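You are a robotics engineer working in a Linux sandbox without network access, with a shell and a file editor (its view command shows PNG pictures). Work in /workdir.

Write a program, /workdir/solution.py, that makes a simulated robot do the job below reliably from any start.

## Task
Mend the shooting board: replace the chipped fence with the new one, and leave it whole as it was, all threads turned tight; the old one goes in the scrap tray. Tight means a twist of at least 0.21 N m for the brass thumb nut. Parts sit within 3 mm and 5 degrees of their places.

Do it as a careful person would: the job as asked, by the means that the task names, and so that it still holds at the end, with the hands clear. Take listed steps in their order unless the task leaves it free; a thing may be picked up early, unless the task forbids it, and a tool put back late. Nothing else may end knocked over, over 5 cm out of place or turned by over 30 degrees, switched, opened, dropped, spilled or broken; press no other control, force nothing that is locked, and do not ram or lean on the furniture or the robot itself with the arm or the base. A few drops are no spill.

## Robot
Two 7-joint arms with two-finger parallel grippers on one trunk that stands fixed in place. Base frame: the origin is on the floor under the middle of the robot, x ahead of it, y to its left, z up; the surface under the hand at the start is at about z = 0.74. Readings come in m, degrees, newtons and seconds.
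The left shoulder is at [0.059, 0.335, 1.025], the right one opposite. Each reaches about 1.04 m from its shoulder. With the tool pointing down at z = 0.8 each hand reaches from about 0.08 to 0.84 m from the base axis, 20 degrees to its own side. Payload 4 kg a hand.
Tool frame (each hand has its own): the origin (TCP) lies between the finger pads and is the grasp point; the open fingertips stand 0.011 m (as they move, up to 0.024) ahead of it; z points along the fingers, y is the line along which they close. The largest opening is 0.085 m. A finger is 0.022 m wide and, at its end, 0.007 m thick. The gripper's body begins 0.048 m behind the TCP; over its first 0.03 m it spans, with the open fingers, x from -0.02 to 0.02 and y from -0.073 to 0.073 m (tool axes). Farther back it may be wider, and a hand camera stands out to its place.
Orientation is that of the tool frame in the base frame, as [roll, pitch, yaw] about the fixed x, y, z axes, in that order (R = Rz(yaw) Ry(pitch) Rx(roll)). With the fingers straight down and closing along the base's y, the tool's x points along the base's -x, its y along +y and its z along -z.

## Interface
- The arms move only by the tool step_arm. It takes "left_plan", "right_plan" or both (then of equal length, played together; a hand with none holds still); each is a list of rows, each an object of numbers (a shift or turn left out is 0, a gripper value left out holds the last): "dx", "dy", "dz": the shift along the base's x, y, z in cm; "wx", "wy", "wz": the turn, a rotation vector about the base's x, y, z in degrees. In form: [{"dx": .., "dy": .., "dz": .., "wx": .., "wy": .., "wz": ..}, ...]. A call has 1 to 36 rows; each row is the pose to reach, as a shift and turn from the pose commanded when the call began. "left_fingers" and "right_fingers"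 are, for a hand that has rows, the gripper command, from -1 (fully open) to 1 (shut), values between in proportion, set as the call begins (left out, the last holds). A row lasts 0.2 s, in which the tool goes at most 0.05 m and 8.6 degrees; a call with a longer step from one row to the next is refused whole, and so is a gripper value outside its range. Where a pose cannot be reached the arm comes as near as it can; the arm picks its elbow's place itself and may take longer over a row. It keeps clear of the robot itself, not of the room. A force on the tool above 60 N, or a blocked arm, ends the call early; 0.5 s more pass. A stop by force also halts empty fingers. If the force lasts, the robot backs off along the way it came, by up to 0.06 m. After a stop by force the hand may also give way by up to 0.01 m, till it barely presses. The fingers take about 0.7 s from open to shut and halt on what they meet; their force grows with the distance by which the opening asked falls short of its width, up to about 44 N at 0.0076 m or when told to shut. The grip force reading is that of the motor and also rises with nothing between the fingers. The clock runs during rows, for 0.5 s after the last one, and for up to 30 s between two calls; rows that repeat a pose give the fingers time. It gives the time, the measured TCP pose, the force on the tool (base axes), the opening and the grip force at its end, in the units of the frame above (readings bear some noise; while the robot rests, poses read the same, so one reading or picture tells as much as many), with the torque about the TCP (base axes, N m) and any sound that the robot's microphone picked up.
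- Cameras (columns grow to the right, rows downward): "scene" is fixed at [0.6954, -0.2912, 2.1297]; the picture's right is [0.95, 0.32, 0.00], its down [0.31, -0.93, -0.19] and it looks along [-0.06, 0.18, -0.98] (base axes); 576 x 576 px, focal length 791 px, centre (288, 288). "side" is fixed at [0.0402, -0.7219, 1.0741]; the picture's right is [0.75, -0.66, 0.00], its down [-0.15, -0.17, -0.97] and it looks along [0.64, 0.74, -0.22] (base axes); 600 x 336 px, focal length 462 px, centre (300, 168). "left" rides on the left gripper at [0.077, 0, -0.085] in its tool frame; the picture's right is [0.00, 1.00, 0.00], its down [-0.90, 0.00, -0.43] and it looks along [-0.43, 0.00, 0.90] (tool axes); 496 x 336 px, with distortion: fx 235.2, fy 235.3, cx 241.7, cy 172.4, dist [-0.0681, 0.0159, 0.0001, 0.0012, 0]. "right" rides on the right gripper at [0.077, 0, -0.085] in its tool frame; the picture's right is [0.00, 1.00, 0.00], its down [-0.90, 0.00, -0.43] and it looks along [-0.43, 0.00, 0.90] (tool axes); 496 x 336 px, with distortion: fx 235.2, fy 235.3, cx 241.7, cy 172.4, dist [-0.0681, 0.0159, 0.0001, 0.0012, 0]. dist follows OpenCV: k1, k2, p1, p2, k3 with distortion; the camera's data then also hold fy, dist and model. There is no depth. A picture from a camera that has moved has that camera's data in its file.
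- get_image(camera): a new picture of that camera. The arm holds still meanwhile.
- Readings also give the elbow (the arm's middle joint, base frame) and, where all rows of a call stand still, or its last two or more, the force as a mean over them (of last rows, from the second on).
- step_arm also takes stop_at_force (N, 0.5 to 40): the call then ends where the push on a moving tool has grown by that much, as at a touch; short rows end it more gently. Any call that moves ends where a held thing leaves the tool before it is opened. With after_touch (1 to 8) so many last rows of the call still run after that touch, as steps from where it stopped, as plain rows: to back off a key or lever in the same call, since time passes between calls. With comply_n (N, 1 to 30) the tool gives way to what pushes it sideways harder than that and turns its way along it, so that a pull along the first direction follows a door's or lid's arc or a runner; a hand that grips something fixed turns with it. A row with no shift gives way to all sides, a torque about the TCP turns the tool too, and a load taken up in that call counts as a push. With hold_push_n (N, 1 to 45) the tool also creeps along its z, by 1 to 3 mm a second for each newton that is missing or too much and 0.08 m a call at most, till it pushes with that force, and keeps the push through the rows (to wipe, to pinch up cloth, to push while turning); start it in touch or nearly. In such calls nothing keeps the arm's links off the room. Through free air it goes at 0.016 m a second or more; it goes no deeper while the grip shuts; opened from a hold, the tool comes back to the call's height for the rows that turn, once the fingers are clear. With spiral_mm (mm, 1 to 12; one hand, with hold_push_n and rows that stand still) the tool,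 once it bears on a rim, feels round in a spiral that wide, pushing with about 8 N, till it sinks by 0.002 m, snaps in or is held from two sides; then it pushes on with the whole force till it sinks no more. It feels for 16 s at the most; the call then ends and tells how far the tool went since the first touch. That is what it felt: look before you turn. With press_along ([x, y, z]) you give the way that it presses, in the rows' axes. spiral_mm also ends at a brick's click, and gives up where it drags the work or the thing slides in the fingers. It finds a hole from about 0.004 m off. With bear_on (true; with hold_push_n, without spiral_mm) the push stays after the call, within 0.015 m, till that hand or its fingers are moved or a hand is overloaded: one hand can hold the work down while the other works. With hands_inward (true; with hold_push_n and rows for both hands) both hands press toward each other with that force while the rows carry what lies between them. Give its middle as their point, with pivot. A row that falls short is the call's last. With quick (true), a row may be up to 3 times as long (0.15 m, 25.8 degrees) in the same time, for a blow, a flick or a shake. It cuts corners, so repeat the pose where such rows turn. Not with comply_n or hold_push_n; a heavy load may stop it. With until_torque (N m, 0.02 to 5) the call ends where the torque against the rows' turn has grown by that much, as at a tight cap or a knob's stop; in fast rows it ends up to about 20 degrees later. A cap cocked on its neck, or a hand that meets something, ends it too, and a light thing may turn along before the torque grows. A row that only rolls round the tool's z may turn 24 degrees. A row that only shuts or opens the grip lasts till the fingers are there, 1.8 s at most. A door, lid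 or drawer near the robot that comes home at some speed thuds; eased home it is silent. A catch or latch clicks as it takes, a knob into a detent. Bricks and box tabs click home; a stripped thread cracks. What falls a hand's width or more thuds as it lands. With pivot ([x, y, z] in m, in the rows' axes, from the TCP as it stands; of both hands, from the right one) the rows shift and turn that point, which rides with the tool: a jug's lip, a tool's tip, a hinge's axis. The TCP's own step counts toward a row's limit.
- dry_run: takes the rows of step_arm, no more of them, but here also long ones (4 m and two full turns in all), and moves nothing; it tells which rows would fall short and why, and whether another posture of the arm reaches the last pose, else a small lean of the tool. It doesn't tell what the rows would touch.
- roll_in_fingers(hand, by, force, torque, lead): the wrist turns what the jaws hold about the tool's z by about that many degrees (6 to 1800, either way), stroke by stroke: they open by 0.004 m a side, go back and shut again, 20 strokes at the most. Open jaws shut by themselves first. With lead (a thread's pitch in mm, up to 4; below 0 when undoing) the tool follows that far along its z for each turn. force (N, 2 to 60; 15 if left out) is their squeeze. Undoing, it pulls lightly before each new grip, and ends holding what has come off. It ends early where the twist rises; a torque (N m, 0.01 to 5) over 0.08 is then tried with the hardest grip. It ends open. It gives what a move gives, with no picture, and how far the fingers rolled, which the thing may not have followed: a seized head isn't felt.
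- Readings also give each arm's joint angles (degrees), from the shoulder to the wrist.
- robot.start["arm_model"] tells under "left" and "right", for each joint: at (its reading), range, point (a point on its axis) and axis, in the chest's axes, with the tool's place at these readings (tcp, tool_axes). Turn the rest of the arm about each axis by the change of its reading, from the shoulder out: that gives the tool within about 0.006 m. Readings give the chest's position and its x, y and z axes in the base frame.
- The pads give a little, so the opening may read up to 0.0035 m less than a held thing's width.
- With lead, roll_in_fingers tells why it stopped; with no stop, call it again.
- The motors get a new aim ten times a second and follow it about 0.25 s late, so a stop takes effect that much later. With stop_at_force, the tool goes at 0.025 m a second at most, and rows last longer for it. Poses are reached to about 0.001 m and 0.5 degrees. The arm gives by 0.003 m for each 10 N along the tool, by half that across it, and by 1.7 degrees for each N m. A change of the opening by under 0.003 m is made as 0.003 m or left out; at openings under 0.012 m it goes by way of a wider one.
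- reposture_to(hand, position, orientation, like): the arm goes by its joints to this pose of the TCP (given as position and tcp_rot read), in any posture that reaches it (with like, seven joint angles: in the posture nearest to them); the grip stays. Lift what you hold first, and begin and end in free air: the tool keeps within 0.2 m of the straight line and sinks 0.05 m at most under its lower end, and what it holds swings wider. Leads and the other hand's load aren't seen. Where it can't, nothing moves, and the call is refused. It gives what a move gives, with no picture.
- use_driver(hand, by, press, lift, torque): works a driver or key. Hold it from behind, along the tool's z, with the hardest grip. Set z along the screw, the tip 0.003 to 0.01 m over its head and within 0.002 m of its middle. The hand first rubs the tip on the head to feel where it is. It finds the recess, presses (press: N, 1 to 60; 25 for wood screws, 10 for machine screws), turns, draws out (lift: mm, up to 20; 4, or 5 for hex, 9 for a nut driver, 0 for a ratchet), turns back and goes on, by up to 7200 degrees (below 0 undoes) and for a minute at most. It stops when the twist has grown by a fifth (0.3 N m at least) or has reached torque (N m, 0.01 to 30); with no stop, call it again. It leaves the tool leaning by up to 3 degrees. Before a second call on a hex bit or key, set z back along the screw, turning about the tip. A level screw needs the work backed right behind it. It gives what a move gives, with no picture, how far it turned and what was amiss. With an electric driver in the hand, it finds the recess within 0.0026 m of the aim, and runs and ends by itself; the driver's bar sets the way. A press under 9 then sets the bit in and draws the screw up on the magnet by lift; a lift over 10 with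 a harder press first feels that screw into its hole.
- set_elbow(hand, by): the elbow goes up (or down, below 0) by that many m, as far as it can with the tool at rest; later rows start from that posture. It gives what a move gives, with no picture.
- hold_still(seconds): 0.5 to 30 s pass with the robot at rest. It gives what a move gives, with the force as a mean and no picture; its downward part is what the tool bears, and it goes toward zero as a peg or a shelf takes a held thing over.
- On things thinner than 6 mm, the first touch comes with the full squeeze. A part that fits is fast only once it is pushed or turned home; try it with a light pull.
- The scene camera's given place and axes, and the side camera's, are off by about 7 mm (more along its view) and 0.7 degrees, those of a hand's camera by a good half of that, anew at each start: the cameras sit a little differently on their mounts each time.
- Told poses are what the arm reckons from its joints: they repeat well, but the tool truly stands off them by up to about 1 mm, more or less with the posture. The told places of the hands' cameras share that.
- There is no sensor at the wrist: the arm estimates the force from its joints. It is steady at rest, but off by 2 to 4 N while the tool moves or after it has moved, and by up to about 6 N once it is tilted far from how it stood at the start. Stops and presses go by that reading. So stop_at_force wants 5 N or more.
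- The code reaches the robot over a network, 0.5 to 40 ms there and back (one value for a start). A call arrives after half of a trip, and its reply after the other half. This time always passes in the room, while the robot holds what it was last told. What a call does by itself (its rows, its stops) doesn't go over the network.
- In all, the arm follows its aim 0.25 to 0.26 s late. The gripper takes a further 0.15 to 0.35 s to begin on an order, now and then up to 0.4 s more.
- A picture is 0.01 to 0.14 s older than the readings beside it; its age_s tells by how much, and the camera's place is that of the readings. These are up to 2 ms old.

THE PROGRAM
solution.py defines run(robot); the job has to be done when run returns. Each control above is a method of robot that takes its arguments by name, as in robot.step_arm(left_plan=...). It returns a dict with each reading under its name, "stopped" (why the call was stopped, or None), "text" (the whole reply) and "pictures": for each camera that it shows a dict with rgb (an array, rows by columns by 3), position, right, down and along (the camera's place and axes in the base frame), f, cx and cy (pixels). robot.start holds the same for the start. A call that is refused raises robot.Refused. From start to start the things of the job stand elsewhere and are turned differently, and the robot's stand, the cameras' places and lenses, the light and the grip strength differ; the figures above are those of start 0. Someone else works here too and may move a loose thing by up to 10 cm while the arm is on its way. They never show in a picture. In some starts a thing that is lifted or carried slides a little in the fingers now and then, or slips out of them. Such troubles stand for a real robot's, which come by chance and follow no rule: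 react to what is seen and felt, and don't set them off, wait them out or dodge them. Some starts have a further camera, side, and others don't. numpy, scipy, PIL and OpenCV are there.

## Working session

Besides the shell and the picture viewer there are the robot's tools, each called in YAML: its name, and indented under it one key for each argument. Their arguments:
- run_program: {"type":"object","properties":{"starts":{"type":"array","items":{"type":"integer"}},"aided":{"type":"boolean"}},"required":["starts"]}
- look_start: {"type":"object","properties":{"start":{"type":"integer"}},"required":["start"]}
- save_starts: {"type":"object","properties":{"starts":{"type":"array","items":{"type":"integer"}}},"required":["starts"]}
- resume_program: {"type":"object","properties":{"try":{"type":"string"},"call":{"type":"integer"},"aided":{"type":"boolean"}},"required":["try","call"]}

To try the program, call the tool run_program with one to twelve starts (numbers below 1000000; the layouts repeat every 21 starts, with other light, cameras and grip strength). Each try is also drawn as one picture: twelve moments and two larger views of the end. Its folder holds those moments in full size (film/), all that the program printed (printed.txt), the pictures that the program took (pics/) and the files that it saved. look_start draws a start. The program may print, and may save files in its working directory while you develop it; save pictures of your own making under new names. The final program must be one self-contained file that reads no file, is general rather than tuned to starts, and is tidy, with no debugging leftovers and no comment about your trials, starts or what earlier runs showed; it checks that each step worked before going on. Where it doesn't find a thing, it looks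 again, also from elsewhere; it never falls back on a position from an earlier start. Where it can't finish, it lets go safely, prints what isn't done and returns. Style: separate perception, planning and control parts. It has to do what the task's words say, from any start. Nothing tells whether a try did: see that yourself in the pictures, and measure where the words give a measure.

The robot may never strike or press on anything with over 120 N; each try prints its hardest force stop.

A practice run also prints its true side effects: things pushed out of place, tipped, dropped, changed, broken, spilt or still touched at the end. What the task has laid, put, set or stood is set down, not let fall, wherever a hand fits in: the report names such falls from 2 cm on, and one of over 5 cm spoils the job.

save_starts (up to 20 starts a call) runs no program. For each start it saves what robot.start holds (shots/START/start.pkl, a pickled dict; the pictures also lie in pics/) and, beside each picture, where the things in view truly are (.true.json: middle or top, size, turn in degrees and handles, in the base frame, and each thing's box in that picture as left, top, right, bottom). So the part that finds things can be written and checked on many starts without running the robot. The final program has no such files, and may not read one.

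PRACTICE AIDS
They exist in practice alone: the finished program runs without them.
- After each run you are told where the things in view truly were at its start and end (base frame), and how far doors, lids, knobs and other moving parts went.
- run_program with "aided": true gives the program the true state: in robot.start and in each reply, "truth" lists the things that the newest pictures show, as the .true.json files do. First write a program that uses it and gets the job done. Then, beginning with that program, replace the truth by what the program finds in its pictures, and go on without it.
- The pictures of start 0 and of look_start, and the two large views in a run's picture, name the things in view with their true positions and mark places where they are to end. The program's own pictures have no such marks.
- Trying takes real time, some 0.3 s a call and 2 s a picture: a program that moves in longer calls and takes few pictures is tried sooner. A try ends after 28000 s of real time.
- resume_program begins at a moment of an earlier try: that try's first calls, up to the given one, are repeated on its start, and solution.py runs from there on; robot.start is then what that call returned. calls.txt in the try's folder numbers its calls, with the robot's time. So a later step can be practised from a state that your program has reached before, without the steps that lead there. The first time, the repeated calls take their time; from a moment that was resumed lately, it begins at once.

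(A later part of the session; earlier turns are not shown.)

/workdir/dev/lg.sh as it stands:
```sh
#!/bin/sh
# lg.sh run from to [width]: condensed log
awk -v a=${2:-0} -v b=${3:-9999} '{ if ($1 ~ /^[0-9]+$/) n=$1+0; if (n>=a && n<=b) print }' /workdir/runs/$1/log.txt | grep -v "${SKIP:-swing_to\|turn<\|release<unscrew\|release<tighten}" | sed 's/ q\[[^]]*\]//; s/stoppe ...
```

```bash
cd /workdir && dev/lg.sh 018_start0 0 300 260 | sed 's/tray\[[^ ]* *//; s/board\[[^ ]* *//' | cut -c1-175 | head -190
```

```text
 182 PIC left new[644,-346,752]/-10/0 bar[550,-233,747]/-90/0 nut[630,-14,780]/45/0 nut[700,-15,780]/72/0 chi[644,246,771]/-90/1 
       fit see_load chipped fence s0.90 c0.76/0.06 m[642.8,245.8,772.1] y-0.4 t0 d[0.2,0.7,0.8,0.0,0.3,-0.3]
 183 422s l move<lift<special n5 p[642.9,245.4,805.3] h-0 e[-0.6,-0.8,-0.4,0.0,0.1,-0.0] F[1.1,1.2,-2.4] Tz-0.38 o38.0/44  
 184 PIC left new[644,-346,752]/-10/0 bar[550,-233,747]/-90/0 nut[630,-14,780]/45/0 nut[700,-15,780]/72/0 chi[645,247,791]/-90/1 
       fit see_load chipped fence s0.90 c0.89/0.06 m[643.5,246.1,791.8] y-0.4 t0 d[0.3,0.0,-0.3,-0.0,-0.0,-0.0]
 185 423s l travel<carry_over<special n2 p[642.2,245.1,804.9] h-0 e[-0.7,-0.4,-0.4,-0.3,0.1,0.1] F[1.7,1.7,-2.0] Tz-0.35 o38.0/44  
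 186 PIC left new[644,-346,752]/-10/0 bar[550,-233,747]/-90/0 nut[630,-14,780]/45/0 nut[700,-15,780]/72/0 chi[644,246,791]/-90/0 
       fit see_load chipped fence s0.90 c0.91/0.06 m[642.6,245.7,791.6] y-0.4 t0 d[-0.1,-0.1,0.3,0.0,0.0,0.0]
       fit see_sides scrap tray s0.00 c0.87/0.00 m[643.4,246.5,756.6] y179.4 t0 d[0.0,0.3,0.6,-0.3,0.0,-0.0]
 187 426s l move<set_down<special n16 p[642.9,245.0,772.0] h-0 e[-0.1,-0.5,0.0,-0.3,0.3,0.0] F[1.5,1.4,-1.4] Tz-0.04 o38.0/43  STOP14 the force on the tool changed by as much 
 188 428s l set_fingers<release<set_down n1 p[642.9,245.0,772.0] h-0 e[-0.1,-0.5,0.0,-0.3,0.3,0.0] F[1.3,1.4,-1.1] Tz-0.05 o49.3/0  
 189 429s l move<back_off<set_down n5 p[641.9,245.3,826.5] h-0 e[-0.6,-0.4,-0.5,-0.3,0.3,0.1] F[-0.8,2.8,0.1] Tz-0.11 o49.3/0  
 190 PIC left new[644,-346,752]/-10/0 bar[550,-233,747]/-90/0 nut[630,-14,780]/45/0 nut[700,-15,780]/72/0 chi[645,246,758]/-90/0 
       fit see_lying chipped fence s0.93 c0.92/0.00 m[643.0,245.4,758.4] y-0.4 t0 d[-0.4,-0.7,0.4,-0.0,0.2,0.2]
==== fit the new fence at call 190 t=429 real=14
 191 432s l travel<park<fit_block n14 p[419.3,449.5,1036.4] h-0 e[-0.7,-0.5,0.4,-0.0,-0.2,-0.2] F[0.2,1.4,-0.3] Tz-0.21 o85.3/0  
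 192 436s r travel<find<pick n14 p[643.7,-349.7,821.8] h80 e[0.2,0.1,0.1,-0.3,0.2,0.2] F[-1.5,1.6,0.5] Tz0.04 o64.1/0  
 193 PIC right new[644,-346,752]/-10/0 bar[550,-233,747]/-90/0 nut[630,-14,780]/45/0 nut[700,-15,780]/72/0 chi[645,246,758]/-90/0 
       fit see_lying new fence s1.00 c1.00/0.00 m[642.0,-345.8,752.0] y80.1 t0 d[-1.5,4.0,1.3,-0.1,0.1,0.1]
 194 437s r travel<reach_down<take n2 p[642.0,-345.3,799.1] h80 e[-0.0,0.5,-0.8,-0.3,0.2,0.2] F[-1.6,0.7,0.5] Tz0.01 o56.0/0  
 195 439s r move<reach_down<take n8 p[642.0,-345.4,765.6] h80 e[-0.0,0.4,-0.3,-0.3,0.2,0.2] F[0.3,-0.4,-0.9] Tz0.02 o56.0/0  
 196 441s r set_fingers<grip<take n1 p[642.0,-345.3,765.7] h80 e[-0.0,0.5,-0.2,-0.3,0.2,0.2] F[0.3,-0.7,-1.0] Tz0.01 o38.0/44  
 197 443s r move<lift<take n8 p[642.2,-344.9,799.8] h80 e[0.2,0.4,-0.2,-0.3,0.2,0.2] F[-1.1,0.5,-2.2] Tz-0.12 o38.0/43  
 198 PIC right new[644,-346,786]/-10/0 bar[550,-233,747]/-90/0 nut[630,-14,780]/45/0 nut[700,-15,780]/72/0 chi[645,246,758]/-90/0 
       fit see_load new fence s1.00 c0.97/0.00 m[642.0,-345.7,786.5] y80.1 t0 d[-0.0,-0.4,0.4,-0.0,-0.0,0.0]
 199 448s r travel<slide_on<fit_block n20 p[668.6,-85.3,880.7] h0 e[0.2,0.6,-0.4,0.2,0.1,0.4] F[-0.3,-0.1,-1.1] Tz0.08 o38.0/43  
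 200 PIC right new[670,-85,867]/-90/1 bar[550,-233,747]/-90/0 nut[630,-14,780]/45/0 nut[700,-15,780]/72/0 chi[645,246,758]/-90/0 
       fit see_load new fence s0.97 c0.93/0.03 m[668.9,-85.8,867.2] y0.0 t0 d[1.1,-0.6,-0.2,0.0,0.1,0.1]
       fit see_board board s0.99 c0.99/0.00 m[639.0,-16.0,756.0] y-0.1 t0 d[0.8,-0.4,0.0,-0.0,0.1,0.5]
 201 450s r move<line_up<slide_on n8 p[668.6,-85.5,850.8] h0 e[0.0,0.6,-0.1,0.4,0.2,0.6] F[-0.5,0.1,0.2] Tz0.01 o38.0/43  
 202 PIC right new[670,-85,837]/-90/1 bar[550,-233,747]/-90/0 nut[630,-14,780]/45/0 nut[700,-15,780]/72/0 chi[645,246,758]/-90/0 
       fit see_load new fence s1.00 c0.97/0.05 m[669.0,-85.9,837.1] y0.0 t0 d[0.2,0.1,-0.2,0.0,0.0,-0.1]
       fit see_board board s0.97 c1.00/0.00 m[639.1,-15.7,756.2] y-0.1 t0 d[0.0,0.3,0.2,-0.0,0.1,-0.0]
 203 451s r ease_down<slide_on<fit_block n1 p[668.8,-85.5,849.3] h0 e[0.2,0.6,-0.1,0.4,0.2,0.6] F[-2.4,-0.2,-0.4] Tz-0.1 o38.0/43  
 204 451s r ease_down<slide_on<fit_block n1 p[668.5,-85.6,847.9] h0 e[-0.1,0.5,-0.0,0.4,0.2,0.6] F[-1.8,-0.3,-1.1] Tz0.03 o38.0/43  
 205 452s r ease_down<slide_on<fit_block n1 p[668.8,-85.5,846.4] h0 e[0.2,0.6,-0.0,0.4,0.2,0.6] F[-1.5,-0.1,-0.4] Tz0.07 o38.0/43  
 206 453s r ease_down<slide_on<fit_block n1 p[668.5,-85.4,844.9] h0 e[-0.1,0.7,-0.0,0.4,0.2,0.6] F[-1.5,-0.3,-0.8] Tz0.0 o38.0/43  
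 207 454s r ease_down<slide_on<fit_block n1 p[668.8,-85.6,843.4] h0 e[0.2,0.5,-0.0,0.4,0.2,0.6] F[-1.3,0.0,-1.2] Tz0.21 o38.0/43  
 208 454s r ease_down<slide_on<fit_block n1 p[668.6,-85.6,841.8] h0 e[0.0,0.5,-0.1,0.4,0.2,0.6] F[-0.6,-0.4,-2.1] Tz-0.15 o38.0/43  
 209 455s r ease_down<slide_on<fit_block n1 p[668.5,-85.7,840.2] h0 e[-0.1,0.4,-0.2,0.4,0.2,0.6] F[-0.7,0.7,-1.4] Tz-0.06 o38.0/43  
 210 456s r ease_down<slide_on<fit_block n1 p[668.6,-85.5,838.9] h0 e[0.0,0.6,-0.0,0.4,0.2,0.6] F[-0.3,0.5,-0.9] Tz0.0 o38.0/43  
 211 456s r ease_down<slide_on<fit_block n1 p[668.3,-86.0,837.2] h0 e[-0.3,0.1,-0.2,0.4,0.2,0.6] F[-0.5,1.1,-0.3] Tz-0.02 o38.0/43  
 212 457s r ease_down<slide_on<fit_block n1 p[668.5,-85.9,835.8] h0 e[-0.1,0.2,-0.1,0.4,0.2,0.6] F[-0.9,0.6,-1.0] Tz0.09 o38.0/43  
 213 458s r ease_down<slide_on<fit_block n1 p[668.3,-85.7,834.2] h0 e[-0.3,0.4,-0.2,0.4,0.2,0.6] F[-1.5,-0.1,-0.3] Tz-0.05 o38.0/43  
 214 459s r ease_down<slide_on<fit_block n1 p[668.4,-85.9,832.8] h0 e[-0.2,0.2,-0.1,0.4,0.2,0.6] F[-1.6,-0.4,-0.9] Tz-0.13 o38.0/43  
 215 459s r ease_down<slide_on<fit_block n1 p[668.3,-85.9,830.9] h0 e[-0.3,0.2,-0.5,0.4,0.2,0.6] F[-0.9,-0.3,-0.7] Tz-0.27 o38.0/43  
 216 460s r ease_down<slide_on<fit_block n1 p[668.4,-85.7,829.6] h0 e[-0.2,0.4,-0.3,0.4,0.2,0.6] F[-0.9,0.1,-0.5] Tz-0.24 o38.0/43  
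 217 461s r ease_down<slide_on<fit_block n1 p[668.3,-85.6,828.2] h0 e[-0.3,0.5,-0.2,0.4,0.2,0.6] F[-1.1,0.8,-1.0] Tz0.0 o38.0/43  
 218 462s r ease_down<slide_on<fit_block n1 p[668.4,-85.8,826.5] h0 e[-0.2,0.3,-0.4,0.4,0.2,0.6] F[-1.2,0.4,-0.8] Tz0.05 o38.0/43  
 219 462s r ease_down<slide_on<fit_block n1 p[668.3,-85.8,825.2] h0 e[-0.3,0.3,-0.2,0.4,0.2,0.6] F[-0.1,0.8,-0.1] Tz-0.09 o38.0/43  
 220 463s r ease_down<slide_on<fit_block n1 p[668.2,-85.8,823.7] h0 e[-0.4,0.3,-0.2,0.4,0.2,0.6] F[-0.4,0.3,-0.5] Tz-0.03 o38.0/43  
 221 464s r ease_down<slide_on<fit_block n1 p[668.3,-85.8,822.4] h0 e[-0.3,0.3,-0.0,0.4,0.2,0.6] F[-0.5,0.0,-0.5] Tz-0.04 o38.0/43  
 222 464s r ease_down<slide_on<fit_block n1 p[668.3,-86.0,820.9] h0 e[-0.3,0.1,-0.0,0.4,0.2,0.6] F[0.4,-0.4,-0.5] Tz0.01 o38.0/43  
 223 465s r ease_down<slide_on<fit_block n1 p[668.3,-85.9,819.2] h0 e[-0.3,0.2,-0.2,0.4,0.2,0.6] F[0.1,-0.9,-0.4] Tz-0.05 o38.0/44  
 224 466s r ease_down<slide_on<fit_block n1 p[668.3,-86.0,817.8] h0 e[-0.3,0.1,-0.1,0.4,0.2,0.6] F[-0.5,0.1,-0.1] Tz-0.1 o38.0/43  
 225 467s r ease_down<slide_on<fit_block n1 p[668.3,-86.0,816.3] h0 e[-0.3,0.1,-0.1,0.4,0.2,0.5] F[-0.4,0.1,-0.3] Tz0.16 o38.0/43  
 226 467s r ease_down<slide_on<fit_block n1 p[668.3,-86.1,814.5] h0 e[-0.3,0.0,-0.4,0.4,0.2,0.5] F[0.6,-0.2,-1.2] Tz-0.08 o38.0/43  
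 227 468s r ease_down<slide_on<fit_block n1 p[668.3,-86.1,813.2] h0 e[-0.3,0.0,-0.2,0.4,0.2,0.5] F[-0.4,0.6,-1.0] Tz0.01 o38.0/43  
 228 469s r ease_down<slide_on<fit_block n1 p[668.3,-86.1,811.7] h0 e[-0.3,0.0,-0.2,0.4,0.2,0.5] F[0.2,0.7,-0.8] Tz-0.02 o38.0/43  
 229 470s r ease_down<slide_on<fit_block n1 p[668.3,-86.2,810.2] h0 e[-0.3,-0.1,-0.2,0.4,0.2,0.5] F[0.1,1.4,-0.8] Tz-0.09 o38.0/43  
 230 470s r ease_down<slide_on<fit_block n1 p[668.2,-86.1,808.7] h0 e[-0.4,0.0,-0.2,0.4,0.2,0.6] F[-0.6,-0.1,0.1] Tz0.01 o38.0/43  
 231 471s r ease_down<slide_on<fit_block n1 p[668.5,-85.8,807.4] h0 e[-0.1,0.3,-0.0,0.4,0.2,0.5] F[-0.3,-0.4,-0.4] Tz-0.1 o38.0/43  
 232 472s r ease_down<slide_on<fit_block n1 p[668.3,-85.8,805.5] h0 e[-0.3,0.3,-0.4,0.4,0.2,0.5] F[-0.3,-0.8,-0.8] Tz-0.06 o38.0/43  
 233 472s r ease_down<slide_on<fit_block n1 p[668.3,-85.9,804.0] h0 e[-0.3,0.2,-0.4,0.4,0.2,0.6] F[-0.8,0.2,-1.0] Tz-0.03 o38.0/43  
 234 473s r ease_down<slide_on<fit_block n1 p[668.2,-86.0,802.5] h0 e[-0.4,0.1,-0.4,0.4,0.2,0.5] F[-0.6,1.0,0.1] Tz0.0 o38.0/43  
 235 474s r ease_down<slide_on<fit_block n1 p[668.3,-85.9,801.1] h0 e[-0.3,0.2,-0.3,0.4,0.2,0.5] F[0.1,0.9,-0.3] Tz0.06 o38.0/43  
 236 475s r ease_down<slide_on<fit_block n1 p[668.3,-85.9,799.6] h0 e[-0.3,0.2,-0.3,0.4,0.2,0.6] F[0.3,1.2,0.0] Tz0.08 o38.0/43  
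 237 475s r ease_down<slide_on<fit_block n1 p[668.1,-85.9,798.2] h0 e[-0.5,0.2,-0.2,0.4,0.2,0.6] F[-0.2,0.0,-0.2] Tz0.02 o38.0/43  
 238 476s r ease_down<slide_on<fit_block n1 p[668.1,-85.9,798.0] h0 e[-0.5,0.2,1.1,0.3,0.3,0.5] F[0.0,0.6,1.9] Tz-0.14 o38.0/43  
 239 477s r ease_down<slide_on<fit_block n1 p[668.1,-86.0,797.9] h0 e[-0.5,0.1,2.5,0.2,0.3,0.5] F[0.0,0.2,3.2] Tz-0.14 o38.0/43  
 240 478s r set_fingers<release<fit_block n1 p[668.8,-85.9,795.3] h-0 e[0.2,0.2,-0.1,0.2,0.3,0.2] F[0.0,0.1,-0.6] Tz-0.04 o49.3/0  
 241 480s r move<back_off<fit_block n6 p[668.7,-86.5,855.5] h-0 e[-0.1,-0.4,0.1,0.2,0.3,0.2] F[-0.8,1.1,-0.6] Tz-0.19 o49.3/0  
 242 PIC right new[670,-85,784]/-90/0 bar[550,-233,747]/-90/0 nut[630,-14,780]/45/0 nut[700,-15,780]/72/0 chi[645,246,758]/-90/0 
       fit see_board board s0.98 c1.00/0.00 m[639.6,-15.9,756.2] y-0.1 t0 d[0.5,-0.2,0.2,-0.0,0.1,-0.0]
       fit check_seated new fence s1.00 c0.99/0.02 m[669.2,-86.2,784.1] y-0.4 t0 d[-0.4,-0.3,0.0,0.1,0.1,-0.3]
==== fit the clamping bar at call 242 t=480 real=69
 243 481s l travel<park<fit_block n2 p[419.0,449.3,1036.2] h-0 e[-1.0,-0.7,0.2,-0.0,-0.1,-0.2] F[0.4,1.4,-0.3] Tz-0.29 o85.3/0  
 244 483s r travel<find<pick n9 p[549.5,-233.0,817.2] h0 e[0.5,-0.1,-0.8,-0.0,0.1,0.3] F[-1.1,-0.2,-1.0] Tz-0.06 o51.9/0  
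 245 PIC right new[670,-85,784]/-90/0 bar[550,-233,747]/-90/0 nut[630,-14,780]/45/0 nut[700,-15,780]/72/0 chi[645,246,758]/-90/0 
       fit see_lying clamping bar s0.84 c0.99/0.00 m[548.7,-232.9,746.2] y0.0 t0 d[-0.3,0.1,-0.8,0.0,0.3,0.0]
       discover clamping bar s0.54 c0.99/0.09 m[544.8,-232.8,744.4] y0.1 t2 2.4s
 246 487s r travel<reach_down<take n2 p[548.9,-232.5,791.8] h0 e[-0.2,0.4,-0.2,-0.0,0.1,0.4] F[-1.1,0.7,0.6] Tz0.08 o44.1/0  
 247 489s r move<reach_down<take n7 p[549.3,-232.6,766.6] h0 e[0.2,0.3,0.1,-0.0,0.1,0.4] F[-1.3,0.0,0.5] Tz-0.04 o44.1/0  
 248 490s r set_fingers<grip<take n1 p[549.3,-232.6,766.6] h0 e[0.2,0.3,0.1,-0.0,-0.0,0.4] F[-1.4,0.0,0.5] Tz-0.04 o26.1/44  
 249 493s r move<lift<take n8 p[549.2,-232.6,797.3] h0 e[-0.1,0.0,0.3,-0.0,-0.0,0.4] F[-1.7,0.2,-1.5] Tz-0.21 o26.1/44  
 250 PIC right new[670,-85,784]/-90/0 bar[550,-233,778]/-90/0 nut[630,-14,780]/45/0 nut[700,-15,780]/72/0 chi[645,246,758]/-90/0 
       fit see_load clamping bar s0.96 c0.97/0.00 m[549.0,-233.1,777.7] y0.1 t0 d[-0.1,-0.5,-0.0,0.0,0.4,0.0]
 251 497s r travel<slide_on<fit_block n18 p[669.3,-85.5,878.7] h0 e[-0.5,-0.1,-0.5,0.4,0.1,0.1] F[-1.8,0.6,-1.6] Tz-0.11 o26.1/44  
 252 PIC right new[670,-85,784]/-90/0 bar[670,-85,859]/-90/0 nut[630,-14,780]/45/0 nut[700,-15,780]/72/0 chi[645,246,758]/-90/0 
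       fit see_load clamping bar s0.95 c0.77/0.00 m[669.4,-85.6,859.5] y0.2 t0 d[0.3,0.2,0.4,-0.0,-0.4,0.1]
       fit see_board board s0.99 c0.99/0.00 m[639.3,-15.5,756.2] y-0.1 t0 d[-0.3,0.4,0.2,0.0,0.1,0.0]
 253 499s r move<line_up<slide_on n7 p[669.6,-85.3,851.1] h0 e[-0.2,-0.1,-0.6,0.2,0.3,0.4] F[-0.9,-0.2,0.0] Tz0.0 o26.1/44  
 254 PIC right new[670,-85,784]/-90/0 bar[670,-85,832]/-90/0 nut[630,-14,780]/45/0 nut[700,-15,780]/72/0 chi[645,246,758]/-90/0 
       fit see_load clamping bar s0.95 c0.77/0.00 m[669.3,-86.0,831.9] y0.1 t1 d[-0.3,-0.3,0.0,-0.0,0.2,-0.1]
       fit see_board board s0.98 c1.00/0.00 m[639.3,-15.7,756.0] y-0.1 t0 d[0.1,-0.2,0.0,-0.1,0.1,-0.0]
 255 500s r ease_down<slide_on<fit_block n1 p[669.4,-85.2,850.5] h0 e[-0.4,-0.0,0.3,0.1,0.3,0.4] F[-0.6,-0.7,-0.2] Tz-0.02 o26.1/44  
 256 500s r ease_down<slide_on<fit_block n1 p[669.7,-85.2,848.9] h0 e[-0.1,-0.0,0.2,0.2,0.3,0.4] F[-1.4,-0.9,-1.4] Tz-0.02 o26.1/43  
 257 501s r ease_down<slide_on<fit_block n1 p[669.7,-85.3,847.4] h0 e[-0.1,-0.1,0.2,0.1,0.3,0.4] F[-0.7,-1.2,-0.6] Tz-0.14 o26.1/44  
 258 502s r ease_down<slide_on<fit_block n1 p[669.6,-85.4,846.1] h0 e[-0.2,-0.2,0.4,0.1,0.3,0.4] F[-1.0,-0.4,-0.5] Tz0.04 o26.1/43  
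 259 503s r ease_down<slide_on<fit_block n1 p[669.7,-85.4,844.5] h0 e[-0.1,-0.2,0.3,0.2,0.3,0.4] F[-0.6,-0.3,-0.9] Tz0.12 o26.1/44  
 260 503s r ease_down<slide_on<fit_block n1 p[669.9,-85.1,843.0] h0 e[0.1,0.1,0.3,0.1,0.3,0.4] F[-0.6,0.1,-0.7] Tz-0.03 o26.1/44  
 261 504s r ease_down<slide_on<fit_block n1 p[669.8,-84.9,841.6] h0 e[0.0,0.3,0.4,0.1,0.3,0.4] F[-1.0,0.3,-0.3] Tz-0.04 o26.1/44  
 262 505s r ease_down<slide_on<fit_block n1 p[669.9,-85.3,839.1] h0 e[0.1,-0.1,-0.6,0.1,0.3,0.4] F[-0.8,0.9,0.2] Tz0.06 o26.1/44  
 263 506s r ease_down<slide_on<fit_block n1 p[669.8,-85.3,837.9] h0 e[0.0,-0.1,-0.3,0.1,0.3,0.4] F[-1.1,0.0,-0.4] Tz0.05 o26.1/44  
 264 506s r ease_down<slide_on<fit_block n1 p[669.8,-85.1,836.7] h0 e[0.0,0.1,-0.0,0.1,0.3,0.4] F[-1.4,0.1,0.3] Tz0.05 o26.1/44  
 265 507s r ease_down<slide_on<fit_block n1 p[669.7,-85.2,835.2] h0 e[-0.1,-0.0,-0.0,0.1,0.3,0.4] F[-0.8,0.5,-1.0] Tz0.07 o26.1/44  
 266 508s r ease_down<slide_on<fit_block n1 p[669.8,-85.2,834.0] h0 e[0.0,-0.0,0.3,0.2,0.3,0.4] F[-0.5,0.2,0.1] Tz0.06 o26.1/44  
 267 508s r ease_down<slide_on<fit_block n1 p[669.7,-85.4,831.9] h0 e[-0.1,-0.2,-0.3,0.1,0.3,0.4] F[-1.0,-0.4,-0.7] Tz0.06 o26.1/44  
 268 509s r ease_down<slide_on<fit_block n1 p[669.6,-85.3,830.5] h0 e[-0.2,-0.1,-0.2,0.1,0.3,0.4] F[-1.4,-0.8,-0.3] Tz-0.03 o26.1/44  
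 269 510s r ease_down<slide_on<fit_block n1 p[669.6,-85.2,829.3] h0 e[-0.2,-0.0,0.1,0.1,0.3,0.4] F[-1.0,0.1,0.6] Tz-0.04 o26.1/44  
 270 511s r ease_down<slide_on<fit_block n1 p[670.0,-85.4,827.9] h0 e[0.2,-0.2,0.2,0.2,0.3,0.4] F[-1.4,0.1,0.8] Tz-0.02 o26.1/44  
 271 511s r ease_down<slide_on<fit_block n1 p[669.7,-85.3,826.4] h0 e[-0.1,-0.1,0.2,0.1,0.3,0.4] F[-1.2,0.5,1.2] Tz-0.2 o26.1/44  
 272 512s r ease_down<slide_on<fit_block n1 p[669.7,-85.6,825.2] h0 e[-0.1,-0.4,0.5,0.1,0.3,0.4] F[-1.0,0.3,0.0] Tz-0.21 o26.1/44  
 273 513s r ease_down<slide_on<fit_block n1 p[669.8,-85.2,823.5] h0 e[0.0,-0.0,0.3,0.2,0.3,0.4] F[-1.6,0.0,0.0] Tz-0.19 o26.1/44  
 274 514s r ease_down<slide_on<fit_block n1 p[670.0,-85.3,822.6] h0 e[0.2,-0.1,0.9,0.2,-0.0,0.4] F[-1.6,0.0,2.0] Tz-0.03 o26.1/44  
 275 514s r ease_down<slide_on<fit_block n1 p[670.2,-85.2,822.6] h0 e[0.4,-0.0,2.4,0.2,0.1,0.4] F[-2.4,0.3,5.1] Tz-0.05 o26.1/44  
 276 516s r set_fingers<release<fit_block n1 p[670.2,-85.2,822.7] h0 e[0.4,-0.0,2.5,0.2,0.2,0.4] F[-1.3,-0.1,0.7] Tz-0.12 o36.8/0  
 277 518s r move<back_off<fit_block n5 p[669.8,-85.2,880.8] h0 e[-0.0,-0.4,0.6,0.2,0.1,0.4] F[-0.9,0.1,-1.1] Tz-0.17 o36.8/0  
 278 PIC right new[670,-85,784]/-90/0 bar[671,-85,803]/-90/0 nut[630,-14,780]/45/0 nut[700,-15,780]/72/0 chi[645,246,758]/-90/0 
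       fit see_board board s0.99 c0.99/0.00 m[639.5,-15.7,756.3] y-0.1 t0 d[0.2,0.0,0.3,-0.1,0.1,0.0]
       fit check_seated clamping bar s0.86 c0.97/0.00 m[670.3,-85.7,804.2] y0.3 t0 d[0.8,-0.0,0.9,-0.0,-0.4,0.4]
==== screw on and tighten the far nut at call 278 t=518 real=112
 279 520s r travel<find<pick n6 p[689.3,-21.5,854.5] h27 e[-0.6,-0.5,0.3,-0.1,-0.0,0.2] F[-2.0,0.2,0.1] Tz-0.02 o55.7/0  
 280 PIC right new[670,-85,784]/-90/0 bar[671,-85,803]/-90/0 nut[630,-14,780]/45/0 nut[700,-15,780]/72/0 chi[645,246,758]/-90/0 
       fit see_lying nut s1.00 c1.00/0.00 m[698.9,-15.7,781.9] y-0.1 t0 d[0.1,0.9,1.0,-0.0,0.0,0.0]
 281 521s r travel<reach_down<take n2 p[694.7,-17.9,836.2] h27 e[-0.3,-0.2,0.3,0.2,0.4,0.2] F[-0.2,0.9,0.8] Tz0.02 o47.6/0  
 282 523s r move<reach_down<take n8 p[694.7,-17.7,801.0] h27 e[-0.3,-0.0,0.0,0.1,0.5,0.1] F[-1.0,0.6,1.0] Tz0.14 o47.6/0  
 283 525s r set_fingers<grip<take n1 p[694.7,-17.6,801.2] h27 e[-0.3,0.1,0.2,0.2,0.4,0.2] F[-0.9,0.6,0.9] Tz0.16 o28.7/44  
 284 527s r move<lift<take n5 p[694.6,-17.5,821.2] h27 e[-0.1,0.1,1.0,0.1,0.4,0.1] F[-1.2,0.6,-1.1] Tz-0.21 o28.7/44  
 285 PIC right new[670,-85,784]/-90/0 bar[671,-85,803]/-90/0 nut[630,-14,780]/45/0 nut[700,-15,801]/72/0 chi[645,246,758]/-90/0 
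       fit see_load nut s0.81 c1.00/0.00 m[698.5,-15.9,801.4] y26.4 t0 d[0.1,-0.4,0.3,-0.0,0.1,-0.0]
 286 531s r travel<slide_on<start_thread n10 p[715.8,-86.8,869.8] h21 e[0.3,0.2,0.4,0.1,0.3,0.3] F[-0.8,0.7,-0.8] Tz0.15 o28.7/44  
 287 PIC right new[670,-85,784]/-90/0 bar[671,-85,803]/-90/0 nut[630,-14,780]/45/0 nut[721,-85,849]/66/0 chi[645,246,758]/-90/0 
       fit see_load nut s0.85 c1.00/0.00 m[720.0,-85.1,850.1] y20.9 t1 d[0.3,0.4,0.1,-0.0,0.1,0.0]
       fit see_board board s0.94 c1.00/0.00 m[638.5,-15.1,756.2] y-0.0 t0 d[-0.9,0.6,0.2,0.0,0.0,0.0]
 288 533s r move<line_up<slide_on n5 p[714.3,-87.0,852.9] h21 e[0.5,0.1,-0.0,0.1,0.3,0.5] F[-1.1,0.5,0.2] Tz-0.18 o28.7/43  
 289 PIC right new[670,-85,784]/-90/0 bar[671,-85,803]/-90/0 nut[630,-14,780]/45/0 nut[720,-85,832]/66/0 chi[645,246,758]/-90/0 
       fit see_load nut s0.94 c1.00/0.00 m[718.7,-85.6,833.4] y20.9 t0 d[-0.1,-0.4,0.2,-0.0,0.1,0.0]
       fit see_board board s0.95 c1.00/0.00 m[638.5,-15.4,756.0] y-0.0 t0 d[-0.1,-0.3,0.0,0.0,0.1,0.0]
 290 533s r ease_down<slide_on<start_thread n1 p[714.3,-87.1,851.9] h21 e[0.5,-0.0,0.5,0.1,0.3,0.5] F[-0.7,0.9,0.2] Tz-0.23 o28.7/44  
 291 534s r ease_down<slide_on<start_thread n1 p[714.3,-87.1,849.3] h21 e[0.5,-0.0,-0.6,0.1,0.4,0.5] F[-1.5,-0.3,-0.1] Tz-0.04 o28.7/44  
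 292 535s r ease_down<slide_on<start_thread n1 p[714.3,-87.1,848.3] h21 e[0.5,-0.0,-0.1,0.1,0.3,0.5] F[-0.7,-0.3,-0.1] Tz0.05 o28.7/44  
 293 536s r ease_down<slide_on<start_thread n1 p[714.4,-87.0,846.4] h21 e[0.6,0.1,-0.5,0.1,0.3,0.5] F[0.4,0.9,-0.8] Tz0.1 o28.7/44  
 294 536s r ease_down<slide_on<start_thread n1 p[714.4,-87.0,846.4] h21 e[0.6,0.1,1.0,0.1,0.3,0.5] F[-0.7,0.6,1.8] Tz0.1 o28.7/44  
 295 537s r ease_down<slide_on<start_thread n1 p[714.4,-87.0,846.4] h21 e[0.6,0.1,2.5,0.1,0.3,0.5] F[-0.8,0.5,3.6] Tz0.1 o28.7/44  
 296 538s r move<start_thread<fit_nut n2 p[714.4,-87.0,846.4] h21 e[0.6,0.1,1.0,0.1,0.3,0.5] F[-0.2,0.7,2.8] Tz0.1 o28.7/44  
 297 540s r start_thread<fit_nut<<lambda> n9 p[715.8,-82.2,846.5] h-49 e[0.1,-0.7,1.3,-0.1,-0.1,0.2] F[2.0,-2.0,1.5] Tz-0.09 o28.7/43  
 298 542s r move<comes_up<start_thread n4 p[715.8,-82.2,846.5] h-49 e[0.1,-0.7,-4.0,-0.1,0.1,0.2] F[3.7,-2.2,-5.3] Tz-0.1 o28.7/44  
 299 542s r move<comes_up<start_thread n2 p[715.8,-82.2,846.5] h-49 e[0.1,-0.7,1.3,-0.2,0.0,0.2] F[2.0,-3.1,0.6] Tz-0.1 o28.7/44  
 300 544s r set_fingers<release<start_thread n1 p[715.6,-80.9,845.2] h-49 e[-0.1,0.6,0.0,0.3,0.2,0.2] F[0.6,-0.4,-0.9] Tz0.02 o40.0/0  
```

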